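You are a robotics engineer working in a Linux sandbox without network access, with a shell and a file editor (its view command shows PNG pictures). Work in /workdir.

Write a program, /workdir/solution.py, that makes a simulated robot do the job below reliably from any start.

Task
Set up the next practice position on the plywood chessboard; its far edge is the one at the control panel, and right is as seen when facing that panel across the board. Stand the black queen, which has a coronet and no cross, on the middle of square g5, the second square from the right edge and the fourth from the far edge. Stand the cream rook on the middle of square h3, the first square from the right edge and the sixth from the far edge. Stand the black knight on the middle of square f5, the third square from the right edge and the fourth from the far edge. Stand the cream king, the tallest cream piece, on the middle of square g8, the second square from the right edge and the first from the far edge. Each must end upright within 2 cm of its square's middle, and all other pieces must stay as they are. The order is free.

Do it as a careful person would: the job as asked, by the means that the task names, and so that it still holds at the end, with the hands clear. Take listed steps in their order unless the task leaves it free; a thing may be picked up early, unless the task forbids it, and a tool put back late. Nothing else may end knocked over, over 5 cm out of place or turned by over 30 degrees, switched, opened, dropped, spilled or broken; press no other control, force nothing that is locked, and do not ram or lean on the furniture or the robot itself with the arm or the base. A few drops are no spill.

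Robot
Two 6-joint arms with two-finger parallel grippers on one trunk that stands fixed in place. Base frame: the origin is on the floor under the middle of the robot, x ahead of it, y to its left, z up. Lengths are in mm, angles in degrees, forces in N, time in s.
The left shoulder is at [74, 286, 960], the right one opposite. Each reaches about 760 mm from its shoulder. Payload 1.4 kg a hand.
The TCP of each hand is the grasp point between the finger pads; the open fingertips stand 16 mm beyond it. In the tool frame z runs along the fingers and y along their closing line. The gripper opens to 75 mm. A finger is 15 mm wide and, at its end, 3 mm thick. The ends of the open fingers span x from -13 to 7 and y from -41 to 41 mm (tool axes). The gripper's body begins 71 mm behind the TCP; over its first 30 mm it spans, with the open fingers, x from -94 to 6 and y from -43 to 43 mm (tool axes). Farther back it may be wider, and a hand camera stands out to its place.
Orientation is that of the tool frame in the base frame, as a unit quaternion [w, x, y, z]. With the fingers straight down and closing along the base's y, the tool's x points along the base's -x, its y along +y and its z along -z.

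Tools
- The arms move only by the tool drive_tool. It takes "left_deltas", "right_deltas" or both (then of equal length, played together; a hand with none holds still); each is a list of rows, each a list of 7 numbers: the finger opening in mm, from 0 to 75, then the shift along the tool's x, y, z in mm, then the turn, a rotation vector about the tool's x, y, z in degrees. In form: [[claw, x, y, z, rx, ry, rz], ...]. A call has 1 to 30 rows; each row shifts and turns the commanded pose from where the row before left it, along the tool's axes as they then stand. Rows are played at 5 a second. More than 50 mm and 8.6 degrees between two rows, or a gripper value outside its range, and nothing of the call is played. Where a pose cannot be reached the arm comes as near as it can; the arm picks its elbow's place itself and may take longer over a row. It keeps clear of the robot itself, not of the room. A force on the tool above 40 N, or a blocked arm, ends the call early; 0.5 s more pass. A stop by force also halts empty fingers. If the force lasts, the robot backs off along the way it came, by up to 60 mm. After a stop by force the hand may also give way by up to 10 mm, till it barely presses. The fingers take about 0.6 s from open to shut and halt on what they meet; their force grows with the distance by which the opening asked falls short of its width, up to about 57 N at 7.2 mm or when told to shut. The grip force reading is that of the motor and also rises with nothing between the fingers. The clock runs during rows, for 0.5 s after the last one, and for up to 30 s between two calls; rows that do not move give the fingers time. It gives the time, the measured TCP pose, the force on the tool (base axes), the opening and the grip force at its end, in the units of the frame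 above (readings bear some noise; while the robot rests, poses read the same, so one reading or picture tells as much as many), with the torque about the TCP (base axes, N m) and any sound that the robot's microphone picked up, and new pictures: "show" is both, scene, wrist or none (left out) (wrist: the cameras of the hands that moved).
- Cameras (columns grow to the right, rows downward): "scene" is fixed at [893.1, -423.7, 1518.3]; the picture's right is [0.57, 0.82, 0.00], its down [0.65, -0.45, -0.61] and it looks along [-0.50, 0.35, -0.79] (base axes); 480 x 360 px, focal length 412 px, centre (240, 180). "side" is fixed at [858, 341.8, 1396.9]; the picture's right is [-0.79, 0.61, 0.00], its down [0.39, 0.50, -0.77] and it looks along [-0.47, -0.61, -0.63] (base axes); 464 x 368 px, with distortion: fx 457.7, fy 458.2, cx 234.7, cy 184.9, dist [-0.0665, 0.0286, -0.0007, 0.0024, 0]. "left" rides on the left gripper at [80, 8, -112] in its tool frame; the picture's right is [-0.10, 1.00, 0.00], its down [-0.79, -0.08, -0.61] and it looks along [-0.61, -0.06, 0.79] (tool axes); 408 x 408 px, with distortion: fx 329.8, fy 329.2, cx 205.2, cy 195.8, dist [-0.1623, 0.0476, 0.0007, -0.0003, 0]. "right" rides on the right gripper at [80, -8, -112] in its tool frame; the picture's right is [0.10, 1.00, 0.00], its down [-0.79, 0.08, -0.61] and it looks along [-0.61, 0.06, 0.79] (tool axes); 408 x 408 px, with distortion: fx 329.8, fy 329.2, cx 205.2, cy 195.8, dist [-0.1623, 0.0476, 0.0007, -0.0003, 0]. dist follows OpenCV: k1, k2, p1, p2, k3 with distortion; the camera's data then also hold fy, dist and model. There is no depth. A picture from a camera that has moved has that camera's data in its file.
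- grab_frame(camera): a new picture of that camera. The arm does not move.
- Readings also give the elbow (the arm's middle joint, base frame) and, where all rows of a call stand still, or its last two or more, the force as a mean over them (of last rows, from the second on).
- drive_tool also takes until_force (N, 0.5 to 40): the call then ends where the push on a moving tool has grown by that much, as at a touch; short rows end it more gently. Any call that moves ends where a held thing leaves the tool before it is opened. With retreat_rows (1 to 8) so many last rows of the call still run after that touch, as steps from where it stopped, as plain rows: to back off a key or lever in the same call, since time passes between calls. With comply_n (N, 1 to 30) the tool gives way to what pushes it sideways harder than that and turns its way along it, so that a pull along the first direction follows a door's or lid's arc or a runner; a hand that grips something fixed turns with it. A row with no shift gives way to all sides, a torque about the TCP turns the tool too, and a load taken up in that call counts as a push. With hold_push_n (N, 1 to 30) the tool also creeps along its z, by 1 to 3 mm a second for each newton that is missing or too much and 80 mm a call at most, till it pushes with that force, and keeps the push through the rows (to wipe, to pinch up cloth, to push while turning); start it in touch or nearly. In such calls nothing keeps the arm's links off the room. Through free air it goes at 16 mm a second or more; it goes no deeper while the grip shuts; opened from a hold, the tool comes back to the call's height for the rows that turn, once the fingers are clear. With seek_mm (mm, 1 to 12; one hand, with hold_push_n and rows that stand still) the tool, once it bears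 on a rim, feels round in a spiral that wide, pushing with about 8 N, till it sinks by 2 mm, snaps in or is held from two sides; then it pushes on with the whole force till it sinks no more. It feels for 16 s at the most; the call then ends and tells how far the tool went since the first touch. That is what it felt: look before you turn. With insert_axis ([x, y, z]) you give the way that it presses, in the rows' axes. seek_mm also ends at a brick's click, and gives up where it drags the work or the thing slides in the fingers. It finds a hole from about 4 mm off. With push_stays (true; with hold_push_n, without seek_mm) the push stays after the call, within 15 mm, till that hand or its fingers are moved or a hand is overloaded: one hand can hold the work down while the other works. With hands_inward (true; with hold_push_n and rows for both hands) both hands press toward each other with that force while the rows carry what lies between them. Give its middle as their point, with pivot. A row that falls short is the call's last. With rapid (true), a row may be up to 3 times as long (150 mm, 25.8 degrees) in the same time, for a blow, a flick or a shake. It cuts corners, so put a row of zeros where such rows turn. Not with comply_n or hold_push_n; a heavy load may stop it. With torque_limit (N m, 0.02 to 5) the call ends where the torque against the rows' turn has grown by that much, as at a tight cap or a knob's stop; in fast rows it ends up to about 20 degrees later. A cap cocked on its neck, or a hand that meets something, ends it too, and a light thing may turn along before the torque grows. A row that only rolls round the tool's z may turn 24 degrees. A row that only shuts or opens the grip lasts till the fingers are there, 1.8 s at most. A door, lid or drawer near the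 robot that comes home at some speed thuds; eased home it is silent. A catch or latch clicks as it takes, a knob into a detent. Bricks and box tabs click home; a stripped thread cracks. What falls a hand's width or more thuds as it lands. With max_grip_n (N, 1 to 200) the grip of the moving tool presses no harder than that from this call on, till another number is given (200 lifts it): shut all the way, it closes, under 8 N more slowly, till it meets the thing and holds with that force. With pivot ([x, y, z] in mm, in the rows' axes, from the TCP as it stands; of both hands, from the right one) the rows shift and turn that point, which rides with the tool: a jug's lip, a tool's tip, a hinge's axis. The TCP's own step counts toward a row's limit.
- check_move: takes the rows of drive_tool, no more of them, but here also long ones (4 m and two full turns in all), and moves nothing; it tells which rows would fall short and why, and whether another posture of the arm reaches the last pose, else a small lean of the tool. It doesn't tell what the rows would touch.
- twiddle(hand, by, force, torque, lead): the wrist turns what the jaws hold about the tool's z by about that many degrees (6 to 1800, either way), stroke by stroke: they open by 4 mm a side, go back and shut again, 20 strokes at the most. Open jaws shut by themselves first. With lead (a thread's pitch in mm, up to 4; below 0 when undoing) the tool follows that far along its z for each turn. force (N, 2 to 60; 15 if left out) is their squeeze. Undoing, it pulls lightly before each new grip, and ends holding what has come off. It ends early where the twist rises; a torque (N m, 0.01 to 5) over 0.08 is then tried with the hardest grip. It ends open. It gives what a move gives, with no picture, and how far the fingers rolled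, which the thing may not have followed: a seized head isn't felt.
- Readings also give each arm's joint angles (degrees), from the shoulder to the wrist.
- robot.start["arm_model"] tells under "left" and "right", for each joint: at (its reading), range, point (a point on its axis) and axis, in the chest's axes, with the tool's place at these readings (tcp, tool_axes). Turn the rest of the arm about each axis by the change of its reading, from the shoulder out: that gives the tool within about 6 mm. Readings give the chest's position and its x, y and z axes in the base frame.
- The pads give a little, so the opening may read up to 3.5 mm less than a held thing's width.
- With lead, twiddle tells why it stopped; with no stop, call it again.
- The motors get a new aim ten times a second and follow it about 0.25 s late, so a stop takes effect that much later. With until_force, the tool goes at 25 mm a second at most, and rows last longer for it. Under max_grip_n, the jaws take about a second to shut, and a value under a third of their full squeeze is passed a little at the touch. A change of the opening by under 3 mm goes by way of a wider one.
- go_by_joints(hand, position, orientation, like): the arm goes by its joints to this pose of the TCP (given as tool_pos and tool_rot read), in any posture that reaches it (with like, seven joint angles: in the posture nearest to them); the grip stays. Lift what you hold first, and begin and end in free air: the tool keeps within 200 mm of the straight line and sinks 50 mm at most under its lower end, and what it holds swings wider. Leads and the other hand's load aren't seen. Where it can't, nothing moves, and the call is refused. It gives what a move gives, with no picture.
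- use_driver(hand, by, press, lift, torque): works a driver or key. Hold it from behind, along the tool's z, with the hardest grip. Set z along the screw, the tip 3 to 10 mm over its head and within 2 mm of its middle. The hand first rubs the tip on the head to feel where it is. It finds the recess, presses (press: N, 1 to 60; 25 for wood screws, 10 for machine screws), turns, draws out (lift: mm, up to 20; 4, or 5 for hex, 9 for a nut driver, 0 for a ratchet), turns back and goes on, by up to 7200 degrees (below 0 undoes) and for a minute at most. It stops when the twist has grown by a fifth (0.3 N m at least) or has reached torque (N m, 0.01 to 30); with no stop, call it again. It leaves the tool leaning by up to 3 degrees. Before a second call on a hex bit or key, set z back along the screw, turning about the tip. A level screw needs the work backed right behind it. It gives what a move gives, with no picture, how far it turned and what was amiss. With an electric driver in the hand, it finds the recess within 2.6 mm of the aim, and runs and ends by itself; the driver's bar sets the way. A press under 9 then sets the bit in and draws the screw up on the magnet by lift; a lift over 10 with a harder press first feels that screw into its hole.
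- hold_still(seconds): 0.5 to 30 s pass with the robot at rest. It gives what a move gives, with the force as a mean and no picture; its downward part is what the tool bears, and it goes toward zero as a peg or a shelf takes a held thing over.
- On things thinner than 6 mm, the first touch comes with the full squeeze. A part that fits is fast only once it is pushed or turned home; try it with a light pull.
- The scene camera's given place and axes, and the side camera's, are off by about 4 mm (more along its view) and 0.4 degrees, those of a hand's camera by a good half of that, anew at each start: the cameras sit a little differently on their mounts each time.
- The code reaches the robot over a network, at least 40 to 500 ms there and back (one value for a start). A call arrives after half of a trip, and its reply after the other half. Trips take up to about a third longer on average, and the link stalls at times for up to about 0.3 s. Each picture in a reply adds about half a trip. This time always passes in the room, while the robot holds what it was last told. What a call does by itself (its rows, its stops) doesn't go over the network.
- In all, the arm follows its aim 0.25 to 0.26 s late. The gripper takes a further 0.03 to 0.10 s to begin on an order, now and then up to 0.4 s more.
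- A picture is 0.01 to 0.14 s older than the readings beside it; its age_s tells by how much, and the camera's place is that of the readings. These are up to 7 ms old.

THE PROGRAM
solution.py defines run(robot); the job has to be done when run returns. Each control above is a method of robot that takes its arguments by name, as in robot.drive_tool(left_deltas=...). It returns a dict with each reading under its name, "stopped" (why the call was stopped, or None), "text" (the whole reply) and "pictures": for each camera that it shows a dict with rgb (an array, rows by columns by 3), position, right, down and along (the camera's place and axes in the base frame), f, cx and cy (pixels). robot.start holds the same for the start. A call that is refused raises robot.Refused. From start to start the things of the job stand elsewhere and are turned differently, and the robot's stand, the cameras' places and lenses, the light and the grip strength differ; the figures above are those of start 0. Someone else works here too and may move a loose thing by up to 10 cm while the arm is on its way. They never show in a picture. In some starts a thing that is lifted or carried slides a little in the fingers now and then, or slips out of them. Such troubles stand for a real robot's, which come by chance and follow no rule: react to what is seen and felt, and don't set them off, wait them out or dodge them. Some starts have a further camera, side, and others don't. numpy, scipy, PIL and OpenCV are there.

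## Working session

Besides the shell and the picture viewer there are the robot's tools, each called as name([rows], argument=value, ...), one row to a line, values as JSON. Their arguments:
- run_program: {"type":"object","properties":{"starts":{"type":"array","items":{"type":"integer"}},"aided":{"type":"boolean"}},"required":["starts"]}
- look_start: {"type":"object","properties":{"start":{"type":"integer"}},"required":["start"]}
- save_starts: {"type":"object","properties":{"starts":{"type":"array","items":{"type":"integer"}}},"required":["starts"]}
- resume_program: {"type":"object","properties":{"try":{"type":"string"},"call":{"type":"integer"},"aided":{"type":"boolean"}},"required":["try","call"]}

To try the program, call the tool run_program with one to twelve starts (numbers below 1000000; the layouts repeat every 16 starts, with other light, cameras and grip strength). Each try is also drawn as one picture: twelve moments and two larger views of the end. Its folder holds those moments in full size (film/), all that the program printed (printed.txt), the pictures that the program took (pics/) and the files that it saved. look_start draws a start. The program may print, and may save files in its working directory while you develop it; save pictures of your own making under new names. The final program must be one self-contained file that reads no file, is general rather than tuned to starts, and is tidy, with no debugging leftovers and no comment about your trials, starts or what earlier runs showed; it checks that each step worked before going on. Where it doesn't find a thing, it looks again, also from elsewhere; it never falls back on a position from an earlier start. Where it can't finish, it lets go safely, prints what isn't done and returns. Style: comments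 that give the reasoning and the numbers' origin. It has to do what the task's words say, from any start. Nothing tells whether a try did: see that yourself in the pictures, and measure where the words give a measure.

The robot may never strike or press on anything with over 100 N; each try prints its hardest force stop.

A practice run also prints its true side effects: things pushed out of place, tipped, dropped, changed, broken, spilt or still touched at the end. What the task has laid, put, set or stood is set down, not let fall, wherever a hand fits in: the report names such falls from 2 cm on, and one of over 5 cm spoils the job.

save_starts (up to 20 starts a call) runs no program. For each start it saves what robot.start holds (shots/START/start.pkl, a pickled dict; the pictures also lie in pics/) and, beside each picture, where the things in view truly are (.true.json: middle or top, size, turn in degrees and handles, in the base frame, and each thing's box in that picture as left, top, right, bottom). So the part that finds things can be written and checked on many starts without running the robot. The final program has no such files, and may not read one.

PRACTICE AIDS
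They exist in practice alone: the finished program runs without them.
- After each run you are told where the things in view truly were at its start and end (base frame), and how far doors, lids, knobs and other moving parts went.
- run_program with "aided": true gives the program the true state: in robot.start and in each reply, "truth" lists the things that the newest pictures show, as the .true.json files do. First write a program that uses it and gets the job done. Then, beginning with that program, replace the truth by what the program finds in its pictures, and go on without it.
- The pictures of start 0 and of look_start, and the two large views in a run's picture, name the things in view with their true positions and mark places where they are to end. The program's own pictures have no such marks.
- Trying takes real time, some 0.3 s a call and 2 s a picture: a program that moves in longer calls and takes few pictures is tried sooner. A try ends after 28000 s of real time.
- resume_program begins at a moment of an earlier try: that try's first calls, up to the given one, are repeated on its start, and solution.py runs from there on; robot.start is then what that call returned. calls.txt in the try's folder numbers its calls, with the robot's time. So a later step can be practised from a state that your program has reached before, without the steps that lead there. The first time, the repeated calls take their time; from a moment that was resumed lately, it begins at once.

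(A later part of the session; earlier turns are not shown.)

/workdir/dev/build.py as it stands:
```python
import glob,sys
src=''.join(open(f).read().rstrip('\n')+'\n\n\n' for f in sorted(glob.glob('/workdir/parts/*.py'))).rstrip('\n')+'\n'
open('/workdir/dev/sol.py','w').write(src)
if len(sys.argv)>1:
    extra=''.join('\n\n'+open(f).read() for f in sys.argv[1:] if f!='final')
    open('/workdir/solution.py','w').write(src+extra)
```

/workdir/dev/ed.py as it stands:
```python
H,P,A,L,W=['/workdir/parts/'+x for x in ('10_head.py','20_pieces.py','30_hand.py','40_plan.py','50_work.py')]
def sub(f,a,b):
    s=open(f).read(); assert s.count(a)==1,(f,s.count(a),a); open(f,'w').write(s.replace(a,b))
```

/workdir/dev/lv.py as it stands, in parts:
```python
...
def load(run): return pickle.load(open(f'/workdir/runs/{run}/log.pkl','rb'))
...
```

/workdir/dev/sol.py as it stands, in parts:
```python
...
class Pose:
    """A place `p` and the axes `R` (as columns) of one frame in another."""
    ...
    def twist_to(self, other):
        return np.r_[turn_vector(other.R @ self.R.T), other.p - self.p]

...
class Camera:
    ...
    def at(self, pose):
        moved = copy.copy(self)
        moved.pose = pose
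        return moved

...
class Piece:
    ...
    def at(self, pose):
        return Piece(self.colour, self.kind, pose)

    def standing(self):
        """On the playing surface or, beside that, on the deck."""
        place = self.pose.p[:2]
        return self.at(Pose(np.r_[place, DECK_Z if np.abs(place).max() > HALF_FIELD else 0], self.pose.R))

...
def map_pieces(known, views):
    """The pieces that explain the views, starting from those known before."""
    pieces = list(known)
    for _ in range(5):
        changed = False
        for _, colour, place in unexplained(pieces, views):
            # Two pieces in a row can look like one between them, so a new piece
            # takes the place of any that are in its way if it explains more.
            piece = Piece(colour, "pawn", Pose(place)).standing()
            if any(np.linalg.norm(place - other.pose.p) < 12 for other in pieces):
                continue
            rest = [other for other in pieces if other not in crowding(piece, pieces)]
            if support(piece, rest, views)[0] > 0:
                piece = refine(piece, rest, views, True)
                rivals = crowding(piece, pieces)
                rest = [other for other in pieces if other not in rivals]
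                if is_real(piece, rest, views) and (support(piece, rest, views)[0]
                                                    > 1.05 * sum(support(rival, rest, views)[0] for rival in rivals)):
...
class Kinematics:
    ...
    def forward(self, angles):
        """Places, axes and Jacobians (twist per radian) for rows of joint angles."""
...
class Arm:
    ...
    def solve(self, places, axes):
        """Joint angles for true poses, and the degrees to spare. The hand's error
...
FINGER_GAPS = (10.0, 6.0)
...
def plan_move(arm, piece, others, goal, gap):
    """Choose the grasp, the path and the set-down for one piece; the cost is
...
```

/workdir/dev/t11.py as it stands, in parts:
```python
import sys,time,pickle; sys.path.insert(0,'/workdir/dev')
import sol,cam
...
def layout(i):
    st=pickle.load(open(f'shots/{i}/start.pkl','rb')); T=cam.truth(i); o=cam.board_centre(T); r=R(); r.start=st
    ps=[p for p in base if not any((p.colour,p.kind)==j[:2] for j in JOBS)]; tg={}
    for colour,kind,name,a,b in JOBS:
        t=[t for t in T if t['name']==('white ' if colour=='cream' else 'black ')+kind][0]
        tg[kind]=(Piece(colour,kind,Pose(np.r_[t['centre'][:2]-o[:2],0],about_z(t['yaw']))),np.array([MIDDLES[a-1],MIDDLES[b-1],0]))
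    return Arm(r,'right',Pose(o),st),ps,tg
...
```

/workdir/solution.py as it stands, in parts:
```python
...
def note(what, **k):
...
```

```bash
cd /workdir; export OMP_NUM_THREADS=1; python3 dev/sm.py 026 | grep -E "==|follow|MOVED" | cut -c1-200; sed -n 503,513p runs/026_start51/trace.txt | cut -c1-190; grep -E "play|settled|followed|grasp" runs/026_start51/trace.txt | awk '$1>426 && $1<460' | cut -c1-150
```

```text
== 026_start45 views 168 {'hand', 'scene', 'side'}  371.2 cpu 111.644934743
   follow miss mean [ 0.  -0.4 -0. ] sd [1.3 1.3 2.8] max [3.7 4.4 9. ] sag [0.01, -0.03, -0.21, -0.06, -0.05, 0.02]
== 026_start47 views 173 {'hand', 'scene', 'side'}  413.3 cpu 107.997851684
   follow miss mean [-0.1 -0.4  0.2] sd [1.  1.  2.2] max [2.7 3.2 7.7] sag [0.0, -0.0, -0.32, 0.05, -0.02, 0.05]
== 026_start49 views 176 {'hand', 'scene', 'side'}  525.3 cpu 121.947724429
   follow miss mean [ 0.1 -0.3  0.4] sd [1.  1.1 2.6] max [3.3 4.2 9.5] sag [0.08, -0.04, -0.14, -0.0, 0.08, 0.07]
== 026_start51 views 193 {'hand', 'scene', 'side'}  530.1 cpu 123.40079899599999
   follow miss mean [ 0.3 -0.5  0.7] sd [1.3 1.1 2.3] max [4.4 3.3 8.6] sag [0.03, 0.13, -0.52, 0.2, 0.03, 0.01]
== 026_start52 views 176 {'hand', 'scene', 'side'}  379.4 cpu 111.941098409
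   follow miss mean [ 0.1 -0.3  0.3] sd [1.2 1.3 2.8] max [ 4.   4.1 11.6] sag [0.01, -0.25, 0.04, -0.1, -0.03, 0.0]
== 026_start53 views 179 {'hand', 'scene', 'side'}  395.6 cpu 113.474968374
   follow miss mean [-0.1 -0.2  0.2] sd [1.1 1.1 2.3] max [3.7 3.4 8.3] sag [0.01, -0.1, -0.19, 0.09, 0.01, -0.03]
== 026_start54 views 170 {'hand', 'scene', 'side'}  443.5 cpu 113.920168144
   follow miss mean [ 0.  -0.1  0.4] sd [1.2 0.9 2.7] max [ 3.2  3.3 15.3] sag [0.06, 0.0, -0.22, 0.1, -0.02, 0.01]
== 026_start55 views 167 {'hand', 'scene', 'side'}  389.9 cpu 110.699711902
   follow miss mean [ 0.  -0.2  0.1] sd [0.9 0.8 2.2] max [2.4 2.1 7.2] sag [0.0, -0.1, -0.1, -0.1, -0.05, -0.02]
== 026_start56 views 184 {'hand', 'scene', 'side'}  455.9 cpu 136.665930651
   MOVED white rook [-187. -177.] -> [-167. -127.] tilt 0 t 155.9 158.9 view 56 hand [-189. -175.  125.] [-186. -175.   75.]
   follow miss mean [ 0.1 -0.4  0.6] sd [1.7 1.2 3.4] max [ 7.2  3.5 16.3] sag [0.01, 0.02, -0.39, 0.35, 0.01, -0.0]
== 026_start57 views 173 {'hand', 'scene', 'side'}  410.6 cpu 112.662848104
   follow miss mean [ 0.2 -0.3  0.5] sd [1.  1.  2.6] max [ 2.8  2.6 10.4] sag [0.04, 0.05, -0.33, 0.11, 0.04, 0.01]
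== 026_start59 views 167 {'hand', 'scene', 'side'}  373.8 cpu 115.74130494900001
   follow miss mean [ 0.1 -0.   0.2] sd [1.2 1.  2.1] max [3.5 2.8 7.9] sag [0.04, 0.06, -0.41, 0.3, 0.05, -0.0]
== 026_start62 views 167 {'hand', 'scene', 'side'}  366.8 cpu 107.855534338
   follow miss mean [-0.2 -0.5  0.1] sd [1.3 1.1 2.7] max [ 4.   3.  12.9] sag [0.04, 0.13, -0.44, 0.21, 0.03, -0.02]
 375.8   play -> [ -28.9 -192.3  119.6] el 35.1 lag [-0.2  0.4 -0.4  0.3 -0.3 -0.3] w 42.1 gf 0.1 F [-16.8, 0.8, -2.7]  
 375.8 followed miss=[ 0.  -1.   4.3] dq=[-0.  -0.7  0.6 -0.4  0.   0.1] sag=[0.04, 0.16, -0.59, 0.33, -0.01, 0.01]
 375.8 swing 4.6
 377.5 locate 29 [ 0.   0.1 -0. ] [-3.   1.8 -1.3]
 377.5 view #139
 377.5 view #140
 377.5 view #141
 377.5 confirm cream king [ -28.9 -193.3    0. ] shift [-0.6  0.   0. ] g 1187 a 2011 b 10 TRUE [ -29. -193.] z0.0 tilt 0 yaw -172.0
 380.4   play -> [ -29.7 -192.5  105.4] el 37.5 lag [-0.3 -1.   0.  -0.5  0.1  0. ] w 42.1 gf 0.1 F [14.4, 0.8, 0.7]  
 380.4 followed miss=[ 0.8 -0.8  2.6] dq=[-0.1 -0.3  0.3 -0.4 -0.1 -0. ] sag=[0.03, 0.13, -0.56, 0.28, -0.02, 0.0]
 380.4 swing 2.3
 426.1   play -> [-158.7    9.2  131.2] el 49.6 lag [-0.3  1.1 -1.6  1.2 -0.6 -0.5] w 75.1 gf 0.0 F [1.6, 1.2, 0.1]  
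 426.1 followed miss=[ 0.5 -1.7  3.8] dq=[-0.1 -0.1 -0.4  0.4 -0.2 -0. ] sag=[-0.02, 0.28, -0.86, 0.52, -0.04, -0.05]
 438.8   play -> [ -50.2 -197.3  123.1] el 52.7 lag [-0.3  0.7 -0.5  0.2 -0.7 -0.2] w 42.1 gf 0.0 F [-14.5, 0.8, -1.9]  
 438.8 followed miss=[-2.5 -0.2  0.8] dq=[-0.1 -0.5  0.8  0.  -0.3  0.3] sag=[-0.03, 0.23, -0.81, 0.53, -0.07, -0.02]
 441.8   play -> [ -47.7 -196.4  103.1] el 52.6 lag [-0.3  0.4  0.2 -0.5 -0.5  0.4] w 42.1 gf 0.1 F [-9.2, 0.3, -0.1]  
 441.8 followed miss=[ 0.5 -0.2  4.9] dq=[ 0.  -0.7  0.7 -0.7  0.1 -0. ] sag=[-0.02, 0.18, -0.76, 0.48, -0.06, -0.02]
 443.9   play -> [ -36.1 -193.9   80.7] el 50.3 lag [ 0.1  0.3  0.5 -0.7  0.   0.2] w 42.1 gf 0.1 F [-15.7, -0.4, -0.7]  
 443.9 followed miss=[-1.9 -1.   0.8] dq=[-0.1 -0.8  1.6 -0.8 -0.3 -0.2] sag=[-0.03, 0.13, -0.71, 0.43, -0.09, -0.04]
 446.2   play -> [ -26.6 -192.5   58. ] el 48.0 lag [ 0.1  0.6  0.2 -0.5 -0.3  0.2] w 42.1 gf 0.0 F [-9.7, 1.0, 0.2]  
 446.2 followed miss=[-2.3 -0.8 -3. ] dq=[-0.  -0.4  1.3 -0.6  0.  -0.1] sag=[-0.03, 0.09, -0.66, 0.38, -0.09, -0.05]
 448.4   play -> [ -29.9 -192.    54.3] el 48.0 lag [ 0.1  0.3  0.2  0.1 -0.4 -0.6] w 42.1 gf 0.1 F [2.8, 0.0, 0.8]  
 448.4 settled by=[ 0.  -0.   0.3  0.4 -0.  -0.2] miss=[ 1.  -1.3  0.7]
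 448.4 at grasp miss=1.7621082720982173
 451.4   play -> [ -30.1 -192.3   54. ] el 48.1 lag [ 0.2  0.3  0.1  0.1 -0.1 -0.1] w 21.9 gf 4.9 F [-1.3, -0.3, 0.7]  
 453.5   play -> [ -29.8 -192.1   53.9] el 48.1 lag [ 0.2  0.3  0.1  0.2 -0.1  0. ] w 21.3 gf 25.3 F [2.1, -0.3, 1.4]  
 455.4   play -> [ -29.8 -194.1   67. ] el 46.3 lag [-0.  -1.2 -0.1 -0.5  0.1  0.3] w 21.3 gf 25.8 F [8.3, 0.4, -2.4]  
 455.4 followed miss=[0.9 0.8 0.8] dq=[ 0.1 -0.4  0.9 -1.2 -0.1 -0.1] sag=[-0.03, 0.05, -0.61, 0.33, -0.1, -0.05]
```

```bash
cd /workdir; export OMP_NUM_THREADS=1; cat > /tmp/e2.py <<'EOF'
import sys; sys.path.insert(0,'/workdir/dev')
from ed import *
sub(A,'''        for _ in range(5):
            miss = self.pose.twist_to(target)
            if np.linalg.norm(miss[3:]) < tolerance:
                break
            slope = np.radians(self.kinematics.forward(self.angles[None])[2][0]) * weight[:, None]
            by = np.linalg.solve(slope.T @ slope + effort, slope.T @ (miss * weight))
''','''        gain, before = 1.0, np.zeros(3)
        for _ in range(6):
            miss = self.pose.twist_to(target)
            if np.linalg.norm(miss[3:]) < tolerance:
                break
            if miss[3:] @ before < -0.5 * before @ before:  # overshot by more than half, as a stretched arm can
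                gain /= 2
            before = miss[3:]
            slope = np.radians(self.kinematics.forward(self.angles[None])[2][0]) * weight[:, None]
            by = gain * np.linalg.solve(slope.T @ slope + effort, slope.T @ (miss * weight))
''')
EOF
python3 /tmp/e2.py; python3 dev/build.py; cat > dev/t30.py <<'EOF'
from t11 import *
rng=np.random.default_rng(int(sys.argv[1]))
for n in range(int(sys.argv[2])):
    i=int(rng.integers(16)); arm,ps,tg=layout(i)
    fixed=ps+[tg['queen'][0].at(Pose(tg['queen'][1])),tg['knight'][0].at(Pose(tg['knight'][1]))]
    king=tg['king'][0]
    while True:
        a=rng.uniform(0,6.283); d=rng.uniform(30,100); p=tg['rook'][0].pose.p+d*np.array([np.cos(a),np.sin(a),0])
        m=np.abs(p[:2]).max()
        if (m<210 or 231<m<280) and min(np.linalg.norm(p-o.pose.p) for o in fixed+[king])>34: break
    rook=tg['rook'][0].at(Pose(p)).standing()
    for gap in FINGER_GAPS:
        pl=plan_move(arm,rook,fixed+[king],tg['rook'][1],gap)
        if pl.grasp: break
    near=min(np.linalg.norm((p-o.pose.p)[:2]) for o in fixed+[king])
    if pl.grasp:
        g=pl.grasp; print(i,rook.pose.p.round(),'near %.0f gap %.0f cost %.1f clear %.0f lift %.0f'%(near,gap,pl.cost,g.clearance,max(q.p[2] for q in pl.path)-g.pose.p[2]),flush=True)
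    else: print(i,rook.pose.p.round(),'near %.0f NOWAY'%near,flush=True)
EOF
(timeout 550 python3 dev/t30.py 1 60 > /tmp/mc1.txt 2>&1 & timeout 550 python3 dev/t30.py 2 60 > /tmp/mc2.txt 2>&1; wait); cat /tmp/mc?.txt | wc -l; cat /tmp/mc?.txt | awk '/NOWAY|Error|Trace/ || $(NF-2)<9 || $NF>30'
```

```text
88
13 [-238. -170.  -10.] near 109 NOWAY
4 [-241. -260.  -10.] near 163 NOWAY
5 [-244. -211.  -10.] near 133 NOWAY
9 [-116. -259.  -10.] near 77 gap 10 cost 21.8 clear 5 lift 25
4 [-264. -207.  -10.] near 147 NOWAY
0 [-132. -272.  -10.] near 96 NOWAY
7 [-232. -239.  -10.] near 141 NOWAY
13 [-241. -223.  -10.] near 138 NOWAY
14 [-240. -222.  -10.] near 136 NOWAY
2 [-257. -144.  -10.] near 124 gap 10 cost 11.4 clear 7 lift 25
11 [-231. -183.  -10.] near 108 gap 10 cost 12.2 clear 7 lift 25
7 [-236. -157.  -10.] near 104 gap 10 cost 12.2 clear 7 lift 25
11 [-250. -247.  -10.] near 160 NOWAY
5 [-179. -272.  -10.] near 127 NOWAY
5 [-207. -260.  -10.] near 143 gap 10 cost 14.5 clear 8 lift 25
8 [-263. -119.  -10.] near 131 NOWAY
3 [-232. -163.  -10.] near 102 NOWAY
15 [-260. -207.  -10.] near 145 NOWAY
14 [-258. -144.  -10.] near 125 gap 10 cost 16.6 clear 5 lift 25
3 [-118. -256.  -10.] near 75 gap 10 cost 15.7 clear 8 lift 25
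7 [-254. -182.  -10.] near 129 NOWAY
7 [-250. -233.  -10.] near 150 NOWAY
14 [-259. -157.  -10.] near 127 NOWAY
13 [-259. -152.  -10.] near 127 gap 10 cost 16.6 clear 5 lift 25
13 [-234. -201.  -10.] near 119 gap 6 cost 15.8 clear 6 lift 25
8 [-236. -160.  -10.] near 105 gap 10 cost 15.5 clear 6 lift 25
0 [-108. -264.  -10.] near 78 NOWAY
8 [-158. -260.  -10.] near 103 gap 10 cost 15.2 clear 8 lift 25
7 [-265. -200.  -10.] near 145 NOWAY
0 [-250. -182.  -10.] near 125 NOWAY
```

```bash
cd /workdir; export OMP_NUM_THREADS=1; timeout 500 python3 dev/sm.py 016 017 019 020 021 023 025 026 2>&1 | grep -E "==|MOVED" | awk '/==/{r=$2} /MOVED/{print r, $0}' | cut -c1-170
```

```text
016_start1    MOVED white rook [-200. -158.] -> [-181. -182.] tilt 0 t 132.9 135.6 view 47 hand [-198. -156.  125.] [-199. -154.   82.]
019_start10    MOVED black knight [-118.   76.] -> [-129.   68.] tilt 2 t 147.6 155.6 view 44 hand [-117.   75.   49.] [-119.   76.   45.]
019_start15    MOVED white rook [-168. -201.] -> [-170. -151.] tilt 0 t 183.3 187.4 view 58 hand [-167. -204.  126.] [-168. -202.   78.]
021_start20    MOVED white rook [-181. -201.] -> [-186. -171.] tilt 0 t 173.0 176.7 view 58 hand [-182. -198.  124.] [-182. -200.   80.]
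021_start26    MOVED black knight [-118.   76.] -> [-122.   70.] tilt 1 t 159.4 165.7 view 52 hand [-123.   71.   47.] [-122.   72.   43.]
021_start40    MOVED black knight [-126.  111.] -> [-128.  105.] tilt 1 t 72.9 78.7 view 19 hand [-124.  109.   47.] [-126.  109.   40.]
023_start10    MOVED black knight [-118.   76.] -> [-123.   70.] tilt 1 t 74.2 79.6 view 19 hand [-121.   71.   38.] [-119.   73.   37.]
023_start12    MOVED white rook [-189. -184.] -> [-169. -143.] tilt 0 t 158.0 179.3 view 54 hand [-157.    6.  133.] [-189. -187.  128.]
023_start28    MOVED black knight [-133.   98.] -> [-45. 284.] tilt 92 t 73.3 88.4 view 19 hand [-135.   93.   37.] [-249. -156.  179.]
023_start32    MOVED black knight [-112.   78.] -> [-122.   75.] tilt 1 t 157.0 163.8 view 52 hand [-119.   80.   44.] [-115.   76.   46.]
023_start44    MOVED black knight [-133.   99.] -> [-108.  146.] tilt 0 t 73.1 87.0 view 19 hand [-135.   92.   39.] [-250. -158.  180.]
023_start44    MOVED white rook [-189. -184.] -> [-175. -135.] tilt 0 t 202.0 221.7 view 74 hand [-155.    5.  134.] [-187. -187.  126.]
025_start0    MOVED black knight [-112.   78.] -> [-106.   77.] tilt 0 t 143.3 147.8 view 53 hand [-119.   79.   50.] [-118.   79.   48.]
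025_start0    MOVED white rook [-165. -201.] -> [-188. -149.] tilt 0 t 285.1 312.6 view 116 hand [-178.   -5.  132.] [-166. -200.  123.]
025_start10    MOVED black knight [-118.   76.] -> [-124.   72.] tilt 0 t 137.4 141.5 view 53 hand [-122.   71.   49.] [-122.   72.   47.]
025_start12    MOVED black knight [-133.   98.] -> [-133.  106.] tilt 2 t 141.4 144.5 view 53 hand [-135.   93.   50.] [-135.   93.   46.]
025_start26    MOVED black knight [-118.   76.] -> [-123.   70.] tilt 0 t 157.5 161.9 view 53 hand [-122.   71.   51.] [-123.   71.   46.]
025_start28    MOVED black knight [-133.   98.] -> [-127.  106.] tilt 0 t 131.9 137.1 view 53 hand [-137.   94.   47.] [-133.   94.   50.]
025_start28    MOVED white rook [-189. -184.] -> [-168. -127.] tilt 0 t 327.8 344.7 view 137 hand [-156.    8.  136.] [-187. -185.  129.]
025_start44    MOVED black knight [-133.   99.] -> [-131.  106.] tilt 1 t 130.7 137.7 view 53 hand [-132.   92.   54.] [-135.   94.   53.]
025_start44    MOVED white rook [-189. -184.] -> [-176. -111.] tilt 0 t 275.5 278.2 view 116 hand [-188. -186.  128.] [-189. -185.   75.]
026_start56    MOVED white rook [-187. -177.] -> [-167. -127.] tilt 0 t 155.9 158.9 view 56 hand [-189. -175.  125.] [-186. -175.   75.]
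```

View /workdir/runs/026_start51/film.png

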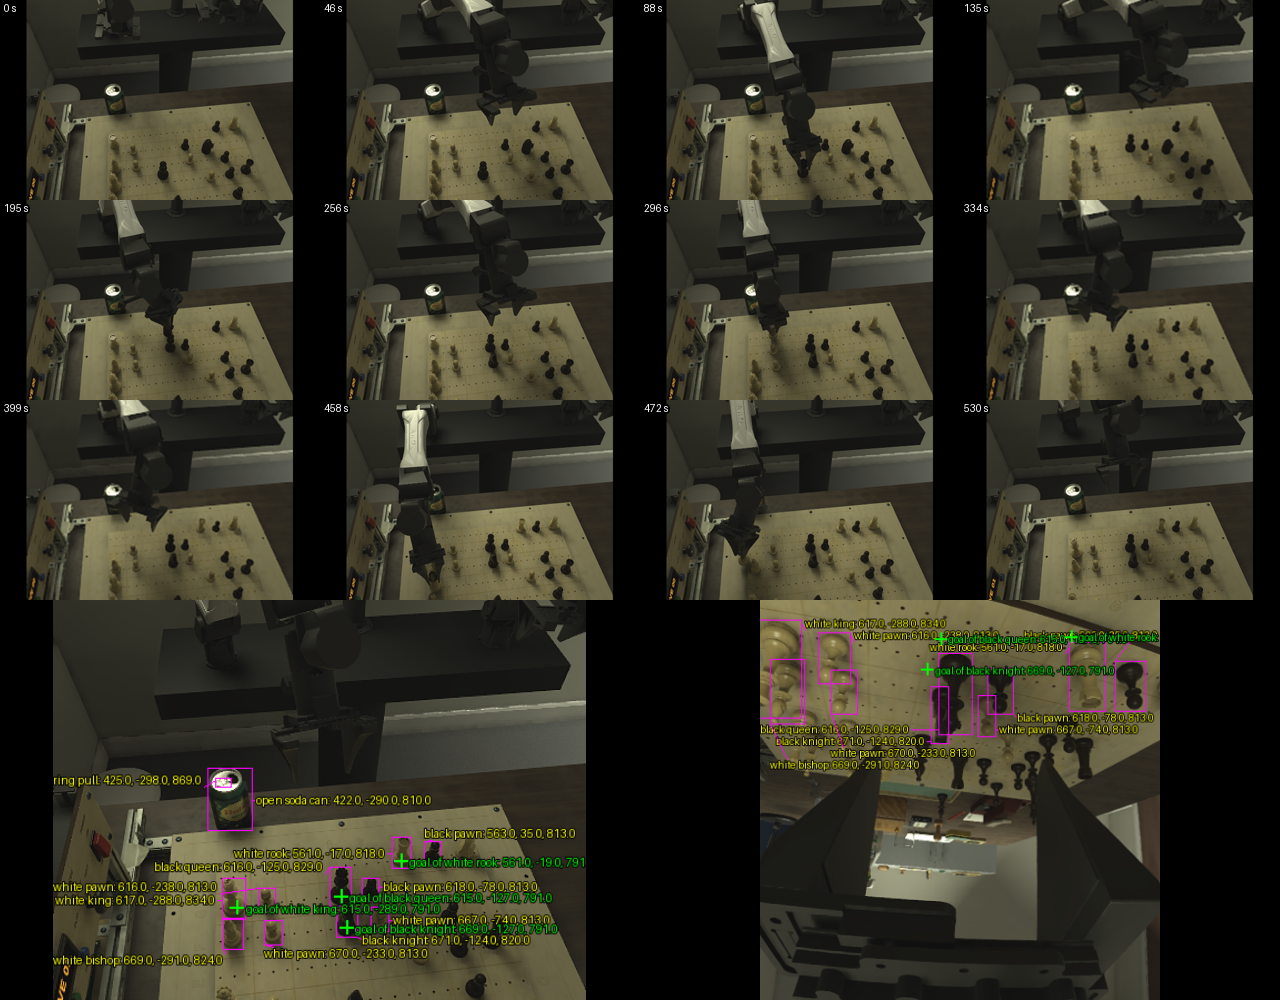

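```bash
cd /workdir; ls shots | tr '\n' ' '; python3 - <<'EOF'
import pickle,numpy as np,cv2,glob
ims=[]
for i in [0,1,2,3,4,5,6,7,8,9,10,11]:
    st=pickle.load(open(f'shots/{i}/start.pkl','rb'))
    ims.append(cv2.resize(np.asarray(st['pictures']['scene']['rgb']),(400,300)))
cv2.imwrite('v/scenes.png',np.vstack([np.hstack(ims[i:i+4]) for i in (0,4,8)])[...,::-1])
EOF
```

```text
0 1 10 11 12 13 14 15 16 17 18 19 2 20 21 22 23 24 25 26 27 28 29 3 30 31 32 33 34 35 36 37 38 39 4 40 41 42 43 44 45 46 47 48 49 5 50 51 52 53 54 55 6 7 8 9 
```

View /workdir/v/scenes.png

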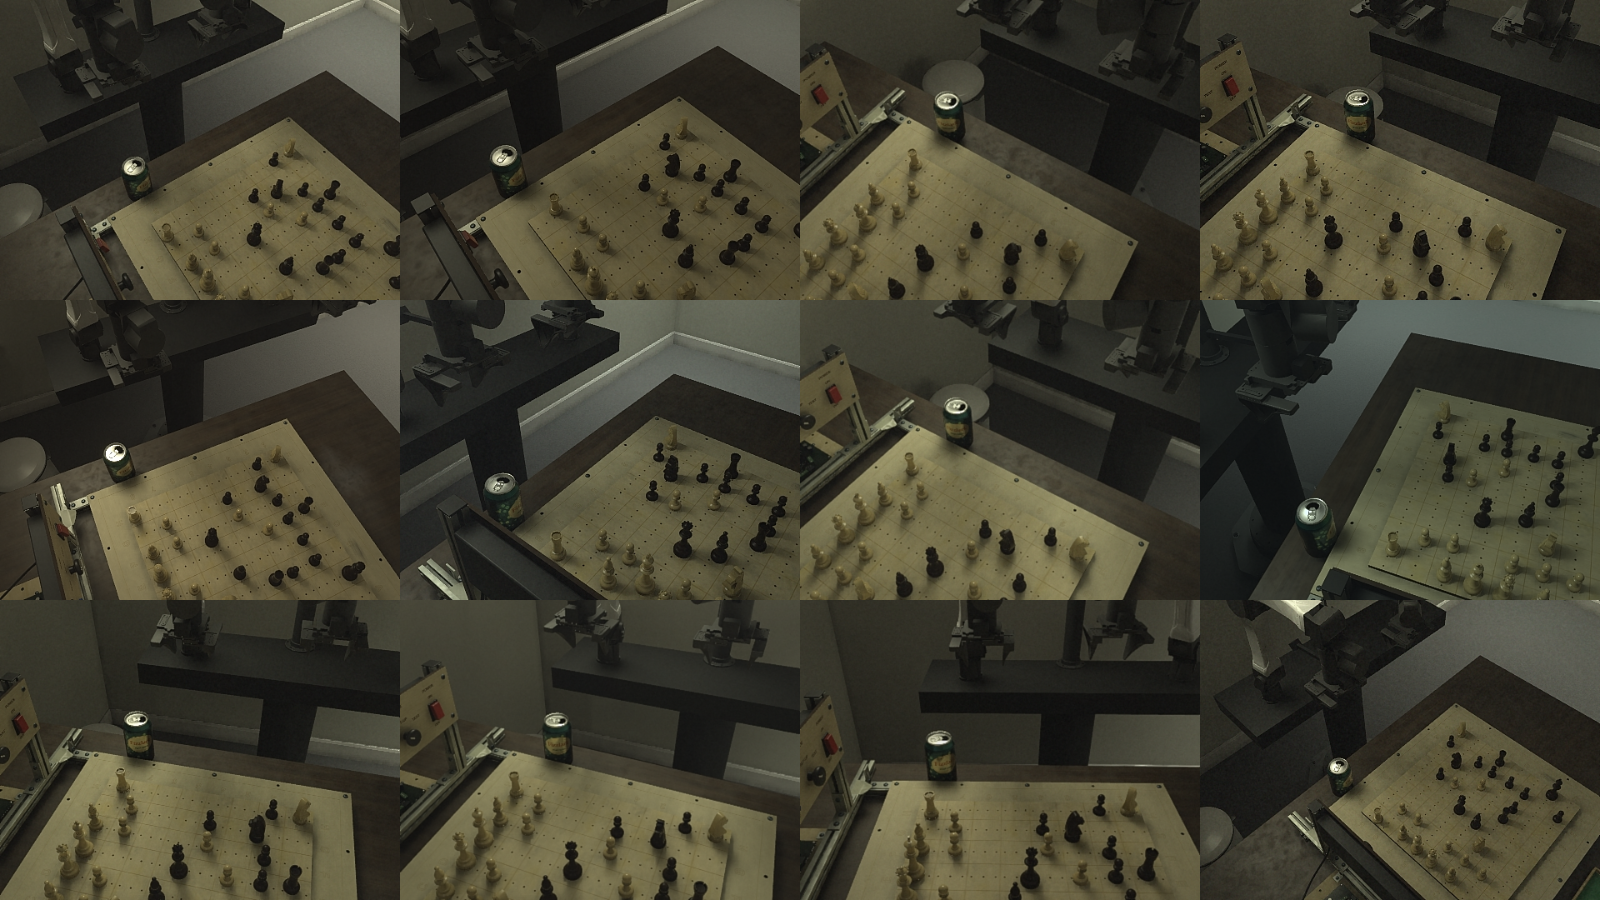

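```bash
cd /workdir; cat > dev/build.py <<'EOF'
import glob,sys,re
src=''.join(open(f).read().rstrip('\n')+'\n\n\n' for f in sorted(glob.glob('/workdir/parts/*.py'))).rstrip('\n')+'\n'
open('/workdir/dev/sol.py','w').write(src)
if sys.argv[1:]==['final']:
    src=re.sub(r'(?m)^ *note\(.*\n','',src); assert 'note(' not in src
    open('/workdir/solution.py','w').write(src)
elif len(sys.argv)>1:
    open('/workdir/solution.py','w').write(src+''.join('\n\n'+open(f).read() for f in sys.argv[1:]))
EOF
python3 dev/build.py final; python3 -m pyflakes solution.py 2>&1 | head; awk 'length>120{print FILENAME": "FNR": "length}' solution.py; wc -l solution.py; python3 - <<'EOF'
import ast,re
s=open('/workdir/solution.py').read(); t=ast.parse(s)
names=[n.name for n in ast.walk(t) if isinstance(n,(ast.FunctionDef,ast.ClassDef))]+[x.id for n in t.body if isinstance(n,ast.Assign) for y in n.targets for x in ast.walk(y) if isinstance(x,ast.Name)]
names+=[a.asname or a.name for n in t.body if isinstance(n,(ast.Import,ast.ImportFrom)) for a in n.names]
print([n for n in set(names) if len(re.findall(r'\b'+n+r'\b',s))<2])
attrs=set(re.findall(r'self\.(\w+)',s)); print([a for a in attrs if len(re.findall(r'\.'+a+r'\b',s))<2])
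print(re.findall(r'(?i).*\b(?:trial|start \d|tried|earlier|run \d|debug|open\()\b.*',s))
EOF
sed -n '/the work$/,$p' solution.py
```

```text
python3.13: No module named pyflakes
solution.py: 558: 125
solution.py: 1336: 124
solution.py: 1369: 129
solution.py: 1583: 131
solution.py: 1585: 132
1585 solution.py
['__matmul__', '__str__']
['carry', 'move_next', 'approach', 'let_go', 'choose', 'survey', 'HIGH', 'set_down', 'viewpoint', 'square_up', 'put', 'pick']
['    def rating(trial):', '        return likeness(trial, others, views)', '        piece = max((slide_to_fit(trial, others, views, 7)[1] for trial in trials), key=rating)', '        found = max((slide_to_fit(trial, others, views, 20, axes) for trial in trials), key=lambda fit: fit[0])[1]']
# ---------------------------------------------------------------- the work

# In N. A piece weighs well under 1 N, and a hard squeeze on a taper can pop it out.
TOUCH_FORCE = 3.0
GRIP_FORCES = {"queen": 25.0, "king": 25.0, "rook": 25.0, "knight": 15.0}
EMPTY = 5.0  # a narrower grip holds nothing; the thinnest neck is 8 mm
CHEEKS = (12.0, 18.5)  # grip widths across a knight's head; its muzzle is thinner, and its length is 30 mm
IN_PLACE = 12.0  # of the 20 mm allowed; the rest covers the measurement
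ROUNDS = 16  # four moves, turning the knight, a last check, and room to repeat each twice
# Place to look at, heading and height of the hand, from as many sides as the arm
# reaches. From the higher ones a tall piece on rank 8 has the deck behind its top.
LOOKS = [((-160, -150), 0, 180), ((-130, -170), -40, 135), ((-30, -170), -30, 135), ((-30, -170), -30, 200),
         ((-30, -170), 30, 200), ((-40, -100), -20, 135), ((-30, -40), 40, 135), ((-120, 60), 60, 135),
         ((-130, 90), 25, 135), ((-140, 80), -15, 135), ((-30, 60), 20, 135)]
REST = hand_pose((-260, -40, 160), 10, 35)  # over the right edge, well within reach and above everything


def goal_of(job):
    return np.array([MIDDLES[job[3] - 1], MIDDLES[job[4] - 1], 0.0])


class Changed(Trouble):
    """A picture disagrees with the map."""


def alike(pieces, others):
    """Whether two maps agree on everything within reach."""
    return all(any(np.linalg.norm(piece.pose.p - other.pose.p) < 5 for other in b)
               for a, b in ((pieces, others), (others, pieces)) for piece in a if piece.pose.p[0] < WITHIN_REACH - 5)


def part_hands(robot, reply, apart):
    """Slide both hands sideways, to `apart` mm from the robot's middle. Returns the reply."""
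    rows = {}
    for hand, side in (("left", 1), ("right", -1)):
        pose = tool_reading(reply, hand)
        shift = np.array([0, side * apart - pose.p[1], 0]) @ pose.R / 10
        rows[f"{hand}_deltas"] = [[WIDE_OPEN, *shift.tolist(), 0, 0, 0]] * 10
    return robot.drive_tool(**rows)


class Worker:
    """Keeps a map of the pieces and moves one at a time."""

    def __init__(self, robot):
        self.robot, self.pieces, self.views = robot, [], []
        self.load = self.held = None  # the piece in the hand, and its pose in the tool frame
        self.trail = []  # the poses through which it has been carried
        self.false_alarms = set()
        reply = robot.start
        # In front of its own shoulder a hand is out of the other's way; farther out it hides less.
        for apart in (280, 360, 440):
            reply = part_hands(robot, reply, apart)
            cameras = {name: Camera(robot.grab_frame(camera=name)["pictures"][name])
                       for name in robot.start["pictures"] if name not in ("left", "right")}
            score, board = max((find_board(camera) for camera in cameras.values()), key=lambda fit: fit[0])
            if score > BOARD_SEEN:
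                break
        else:
            raise Trouble("the board was not found")
        self.arm = Arm(robot, "right" if board.p[1] < 0 else "left", board, reply)
        self.fixed = {}
        for name, camera in cameras.items():
            camera = camera.at(board.inverse() @ camera.pose)
            score, twist, _ = register(camera, spread(0.6, 8), 9000)  # the stated errors and the board's
            if score > BOARD_SEEN:
                self.fixed[name] = camera.pose.nudged(twist)

    # ------------------------------------------------------------ looking

    def hand_view(self):
        arm = self.arm
        camera = arm.photograph()
        self.follow_load()
        # The margin covers the camera's mounting error of 2 to 3 mm.
        fingers = camera.covered_by([arm.pose.apply(solid) for solid in hand_solids(arm.width)[:-2]], 8)
        view = View(camera, fingers, self.pieces)
        return view

    def fixed_views(self):
        views = []
        for name, pose in self.fixed.items():
            camera = Camera(self.robot.grab_frame(camera=name)["pictures"][name]).at(pose)
            solids = [self.arm.from_base.apply(solid) for solid in robot_solids(self.arm.reply)]
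            views.append(View(camera, camera.covered_by(solids + [box_corners(*PANEL)], 6), self.pieces))
        return views

    def viewpoint(self, place, yaw, height):
        """The steepest reachable pose that shows a place just beyond the fingertips."""
        arm, poses = self.arm, []
        for tilt in range(8, 50, 3):
            camera = hand_pose(UP * height, yaw, tilt) @ arm.mount
            ray = camera.R @ (0, -0.2, 1)
            seen = camera.p + ray * (25 - camera.p[2]) / ray[2]  # at half the height of a piece
            poses.append(hand_pose(np.r_[place - seen[:2], height], yaw, tilt))
        return next((pose for pose, spare in zip(poses, arm.spare(poses))
                     if spare > 2 and headroom(arm.skin(WIDE_OPEN), pose) > 20), None)

    def travel(self, target):
        """Move the empty hand above everything; by way of its rest if the straight way fails."""
        arm = self.arm
        points = arm.skin(round(max(arm.opening, arm.width)))
        least = min(15, headroom(points, arm.pose) - 2, headroom(points, target) - 2)
        for via in ([], [REST]):
            stops = [arm.pose, *via, target]
            path = [pose for a, b in zip(stops, stops[1:]) for pose in a.line_to(b, 28)]
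            if arm.spare(path).min() > -4 and min(headroom(points, pose) for pose in path) > least:
                return arm.follow(path)
        raise Trouble("no free way for the hand")

    def survey(self):
        """Map the pieces from all round. If one of the four is missing, or one was
        moved between the pictures, do it again from somewhat different places."""
        self.arm.opening = WIDE_OPEN
        for turned, raised in ((0, 0), (10, 25), (-10, 50)):
            views = []
            for place, yaw, height in LOOKS:
                pose = self.viewpoint(place, yaw + turned, height + raised)
                if pose:
                    self.travel(pose)
                    if not views:
                        self.arm.anchor()
                    view = self.hand_view()
                    views += [view] if self.arm.sure else []
            self.views = views + self.fixed_views()
            self.pieces = map_pieces(self.pieces, self.views)
            moved = any(surprise(self.pieces, self.views[i:i + 3]) for i in range(len(self.views) - 2))
            if not moved and all(self.find(job) for job in JOBS):
                break

    def alarm(self, news):
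        """Stop if the board is no longer as the plan has it, unless a survey has shown that it only looks so."""
        if news and news not in self.false_alarms:
            raise Changed(news)

    def find(self, job):
        """The piece of a job. Of several that might be it, the one least like any other kind."""
        def certainty(piece):
            others = self.others(piece)
            rivals = [rival for rival in variants(piece) if rival.kind != piece.kind]
            return likeness(piece, others, self.views) - max(likeness(rival, others, self.views) for rival in rivals)

        found = [piece for piece in self.pieces if (piece.colour, piece.kind) == job[:2] and piece.pose.p[0] < WITHIN_REACH]
        return max(found, key=certainty) if len(found) > 1 else next(iter(found), None)

    def others(self, piece):
        return [other for other in self.pieces if other is not piece]

    def replace(self, old, new):
        self.pieces = self.others(old) + [new]
        return new

    def done(self, job):
        piece = self.find(job)
        return bool(piece) and np.linalg.norm(piece.pose.p - goal_of(job)) < IN_PLACE

    # ------------------------------------------------------------ moving a piece

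    def hold(self, piece):
        """From now on the load rides with the hand as this piece does."""
        self.load = self.replace(self.load, piece)
        self.held = self.arm.pose.inverse() @ piece.pose

    def follow_load(self):
        if self.load:
            self.hold(self.load.at(self.arm.pose @ self.held))

    def measure(self, piece, views, axes=np.eye(3)[:2], headings=(0,)):
        """The piece where some views show it, if that fits clearly better than where it is expected."""
        others = self.others(piece)
        gain, area = support(piece, others, views)
        trials = [piece.at(piece.pose.nudged(np.radians([0, 0, by, 0, 0, 0]))) for by in headings]
        found = max((slide_to_fit(trial, others, views, 20, axes) for trial in trials), key=lambda fit: fit[0])[1]
        found = slide_to_fit(found, others, views, 3, axes)[1]
        # Compared pixel for pixel, since a farther place would make each count for more.
        better = sum(view.support(found, others)[0] * view.pixel_worth(piece) / view.pixel_worth(found) for view in views) - gain
        return found if better > 40 + 0.08 * area else piece

    def confirm(self, piece, views):
        """Make sure that the piece to be picked, and all round it, is still in its place."""
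        self.alarm(surprise(self.pieces, views))
        gain, area = support(piece, self.others(piece), views)
        moved = np.linalg.norm(self.measure(piece, views).pose.p - piece.pose.p) > 5
        if area > 300 and (moved or gain < 0):
            self.alarm(f"the {piece} is no longer where it was")

    def approach(self, plan):
        """Bring the open fingers down round the piece."""
        arm, grasp, piece = self.arm, plan.grasp, plan.piece
        arm.opening = grasp.opening
        self.travel(grasp.hover)
        self.confirm(piece, [self.hand_view()] + self.fixed_views())
        # Look again just before the fingertips pass the piece's top, half way on, and at the end.
        rise = grasp.hover.p - grasp.pose.p
        share = min(1.0, (piece.height + 22 - grasp.pose.p[2]) / rise[2])
        for part, tolerance in ((share, 6), (share / 2, 6), (0, 3)):
            stop = grasp.pose.shifted(part * rise)
            arm.follow(arm.pose.line_to(stop, 9))
            self.confirm(piece, [self.hand_view()])
            miss = arm.settle(stop, tolerance)
            if miss > tolerance + 4:
                raise Trouble(f"the hand stays {miss:.0f} mm off its way to the {piece}")

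    def close_on(self, piece, force):
        """Shut the fingers on a piece. Returns it as it then stands between them."""
        self.arm.grip(0, max_grip_n=force)
        if self.arm.width < EMPTY:
            raise Trouble(f"the fingers closed beside the {piece}")
        headings = range(-90, 90, 15) if piece.kind == "knight" else (0,)
        return self.replace(piece, self.measure(piece, [self.hand_view()], headings=headings))

    def pick(self, plan):
        """Take hold of the piece. Returns False if it first had to be turned and was let go again."""
        arm = self.arm
        # A light touch lets the piece turn and centre itself without springing out.
        piece = self.close_on(plan.piece, TOUCH_FORCE)
        if piece.kind == "knight" and (abs(askew(plan.piece, arm.pose)) > 30 or not CHEEKS[0] < arm.width < CHEEKS[1]):
            self.square_up(piece, plan.grasp)
            return False
        piece = self.close_on(piece, GRIP_FORCES[piece.kind])
        if np.linalg.norm(((piece.pose.p - arm.pose.p) - (plan.piece.pose.p - plan.grasp.pose.p))[:2]) > 11:
            raise Trouble(f"the {piece} has squeezed out of the middle of the fingers")
        self.load, self.trail = piece, []
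        self.hold(piece)
        return True

    def square_up(self, knight, grasp):
        """Leave a knight standing so that the next grip meets its cheeks squarely.

        The touch turns it, but also pushes it toward the pads' edge, where a firm grip
        would shoot it out. If the touch has caught it by its corners, the hand turns it."""
        arm = self.arm
        arc = turning_arc(arm, knight, self.others(knight), grasp.opening) if arm.width > CHEEKS[1] - 1 else []
        if arc:
            held = arm.pose.inverse() @ knight.pose
            arm.follow(arc)
            self.replace(knight, knight.at(arm.pose @ held).upright())
        arm.grip(grasp.opening)
        arm.follow(arc[::-1] + grasp.pose.line_to(grasp.hover, 10))

    def check_load(self, view):
        """Measure how far the load has slid in the fingers."""
        if self.arm.width < EMPTY:
            raise Trouble(f"the {self.load} has slipped out of the fingers")
        self.hold(self.measure(self.load, [view], np.array([self.load.pose.R[:, 2], self.arm.pose.R[:, 1]])))

    def move_load(self, path):
        """Follow a path with the load; if that hangs lower than planned, the hand goes so much higher."""
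        planned = self.plan.grasp.pose.p[2] - self.plan.piece.pose.p[2]
        slid = np.clip(self.arm.pose.p[2] - self.load.pose.p[2] - planned, -3, 25)
        path = [pose.shifted(UP * slid) for pose in path]
        self.arm.follow(self.arm.pose.line_to(path[0], 8) + path[1:])
        if path[-1].p[2] - self.arm.pose.p[2] > 6:
            self.arm.settle(path[-1], 5)

    def carry(self, plan):
        """Lift the load and carry it in legs of about 50 mm, with a look at it and the board after each."""
        ends = [0, *np.linspace(1, len(plan.path), len(plan.path) // 7 + 2).round().astype(int)]
        for begin, end in zip(ends, ends[1:]):
            self.move_load(plan.path[begin:end])
            self.trail = plan.path[:end]
            views = [self.hand_view()] + self.fixed_views()
            self.check_load(views[0])
            self.alarm(surprise(self.pieces, views))

    def lower(self):
        """Lower the load until it is seen to stand or goes no lower. The soft arm presses
        with under 1 N for each mm that it is sent too far, so 4 mm too far is gentle and sure."""
        arm = self.arm
        for _ in range(3):
            self.follow_load()
            height = self.load.pose.p[2]
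            arm.follow(arm.pose.line_to(arm.pose.shifted(-UP * (height + 4)), 4))
            view = self.hand_view()
            self.check_load(view)
            if self.load.pose.p[2] < 2.5 or self.load.pose.p[2] > height - 2:
                break
        self.hold(self.load.standing())
        self.hold(self.measure(self.load, [view]))

    def put(self, plan):
        """Stand the load on its goal; lift it and try again if it lands over 7 mm off."""
        arm, stand = self.arm, plan.stand
        for _ in range(3):
            self.follow_load()
            above = Pose(plan.goal + UP * max(self.load.pose.p[2], 10) - stand.pose.R @ self.held.p, stand.pose.R)
            arm.follow(arm.pose.line_to(above, 5))
            self.lower()
            if np.linalg.norm((self.load.pose.p - plan.goal)[:2]) < 7:
                break
        self.release(stand.opening)
        arm.follow(arm.pose.line_to(stand.hover, 10))

    def release(self, opening):
        if self.load:
            self.replace(self.load, self.load.upright())
        self.load = None
        self.arm.grip(opening)

    # ------------------------------------------------------------ after trouble

    def set_down(self):
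        """Stand a piece that is still held on the last place passed that has room."""
        if self.load and self.trail and self.arm.width > EMPTY:
            self.arm.grip(0)  # after a slip the fingers may still be closing
            self.check_load(self.hand_view())
            self.move_load(way_back(self.arm, self.load, self.others(self.load), self.trail))
            self.lower()

    def let_go(self):
        if self.arm.opening == 0:
            self.release(max(self.plan.grasp.opening, round(self.arm.width) + 12))

    def rise(self):
        """Take the hand straight up; far out it has to tilt to stay within reach."""
        arm = self.arm
        lift = 22 - headroom(arm.skin(round(arm.opening)), arm.pose)
        if lift > 7:
            tops = [arm.pose.nudged(np.r_[-arm.pose.R[:, 1] * np.radians(by), UP * (lift + 2.5 * by)])
                    for by in range(0, 25, 3)]
            arm.follow(arm.pose.line_to(tops[np.minimum(arm.spare(tops), 0).argmax()], 10))

    def attempt(self, step):
        """Run a step. Returns its trouble, which is printed, or None."""
        try:
            step()
        except (Trouble, self.robot.Refused) as trouble:
            print(f"Trouble: {trouble}")
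            return trouble

    # ------------------------------------------------------------ the whole job

    def choose(self, jobs):
        """The next move. A piece set down can hinder its neighbour, so the jobs are
        planned in pairs, both ways round; what has no way yet waits for the rest."""
        def outlook(first, then, gap):
            moved = first.piece.at(Pose(first.goal, about_z(first.stand.yaw - first.grasp.yaw) @ first.piece.pose.R))
            others = [other for other in self.others(first.piece) if other is not then.piece] + [moved]
            return first.cost + min(plan_move(self.arm, then.piece, others, then.goal, gap).cost, 1000)

        for gap, pair in itertools.product(FINGER_GAPS, (jobs[:2], jobs[2:])):
            plans = [plan_move(self.arm, piece, self.others(piece), goal_of(job), gap)
                     for job, piece in zip(pair, map(self.find, pair))]
            plans = [plan for plan in plans if plan.grasp]
            if len(plans) == 2:
                return min(itertools.permutations(plans), key=lambda order: outlook(*order, gap))[0]
            if plans:
                return plans[0]
        raise Trouble("no clear way for the hand to move " + " or ".join(f"the {job[0]} {job[1]}" for job in jobs))

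    def move_next(self):
        jobs = [job for job in JOBS if self.find(job) and not self.done(job)]
        self.plan = self.choose(jobs)
        self.approach(self.plan)
        if self.pick(self.plan):
            self.carry(self.plan)
            self.put(self.plan)
        self.false_alarms.clear()

    def work(self):
        """Survey and move in turn, so that every move is checked by the next survey."""
        trouble = None
        for left in range(ROUNDS, -1, -1):
            expected = self.pieces
            if self.attempt(self.survey):
                self.attempt(self.rise)
                continue
            if isinstance(trouble, Changed) and alike(expected, self.pieces):
                self.false_alarms.add(str(trouble))
            if not left or all(self.done(job) or not self.find(job) for job in JOBS):
                break
            trouble = self.attempt(self.move_next)
            if trouble:
                for step in (self.set_down, self.let_go, self.rise):
                    self.attempt(step)
        self.attempt(lambda: self.travel(REST))


def run(robot):
    try:
        worker = Worker(robot)
    except (Trouble, robot.Refused) as trouble:
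        print(f"Nothing is done: {trouble}.")
        return
    worker.work()
    for job in JOBS:
        colour, kind, square = job[:3]
        piece = worker.find(job)
        if worker.done(job):
            print(f"The {colour} {kind} stands on {square}, {np.linalg.norm(piece.pose.p - goal_of(job)):.0f} mm from its middle.")
        else:
            print(f"Not done: the {colour} {kind} " + (f"is not on {square}." if piece else "was not found standing within reach."))
```

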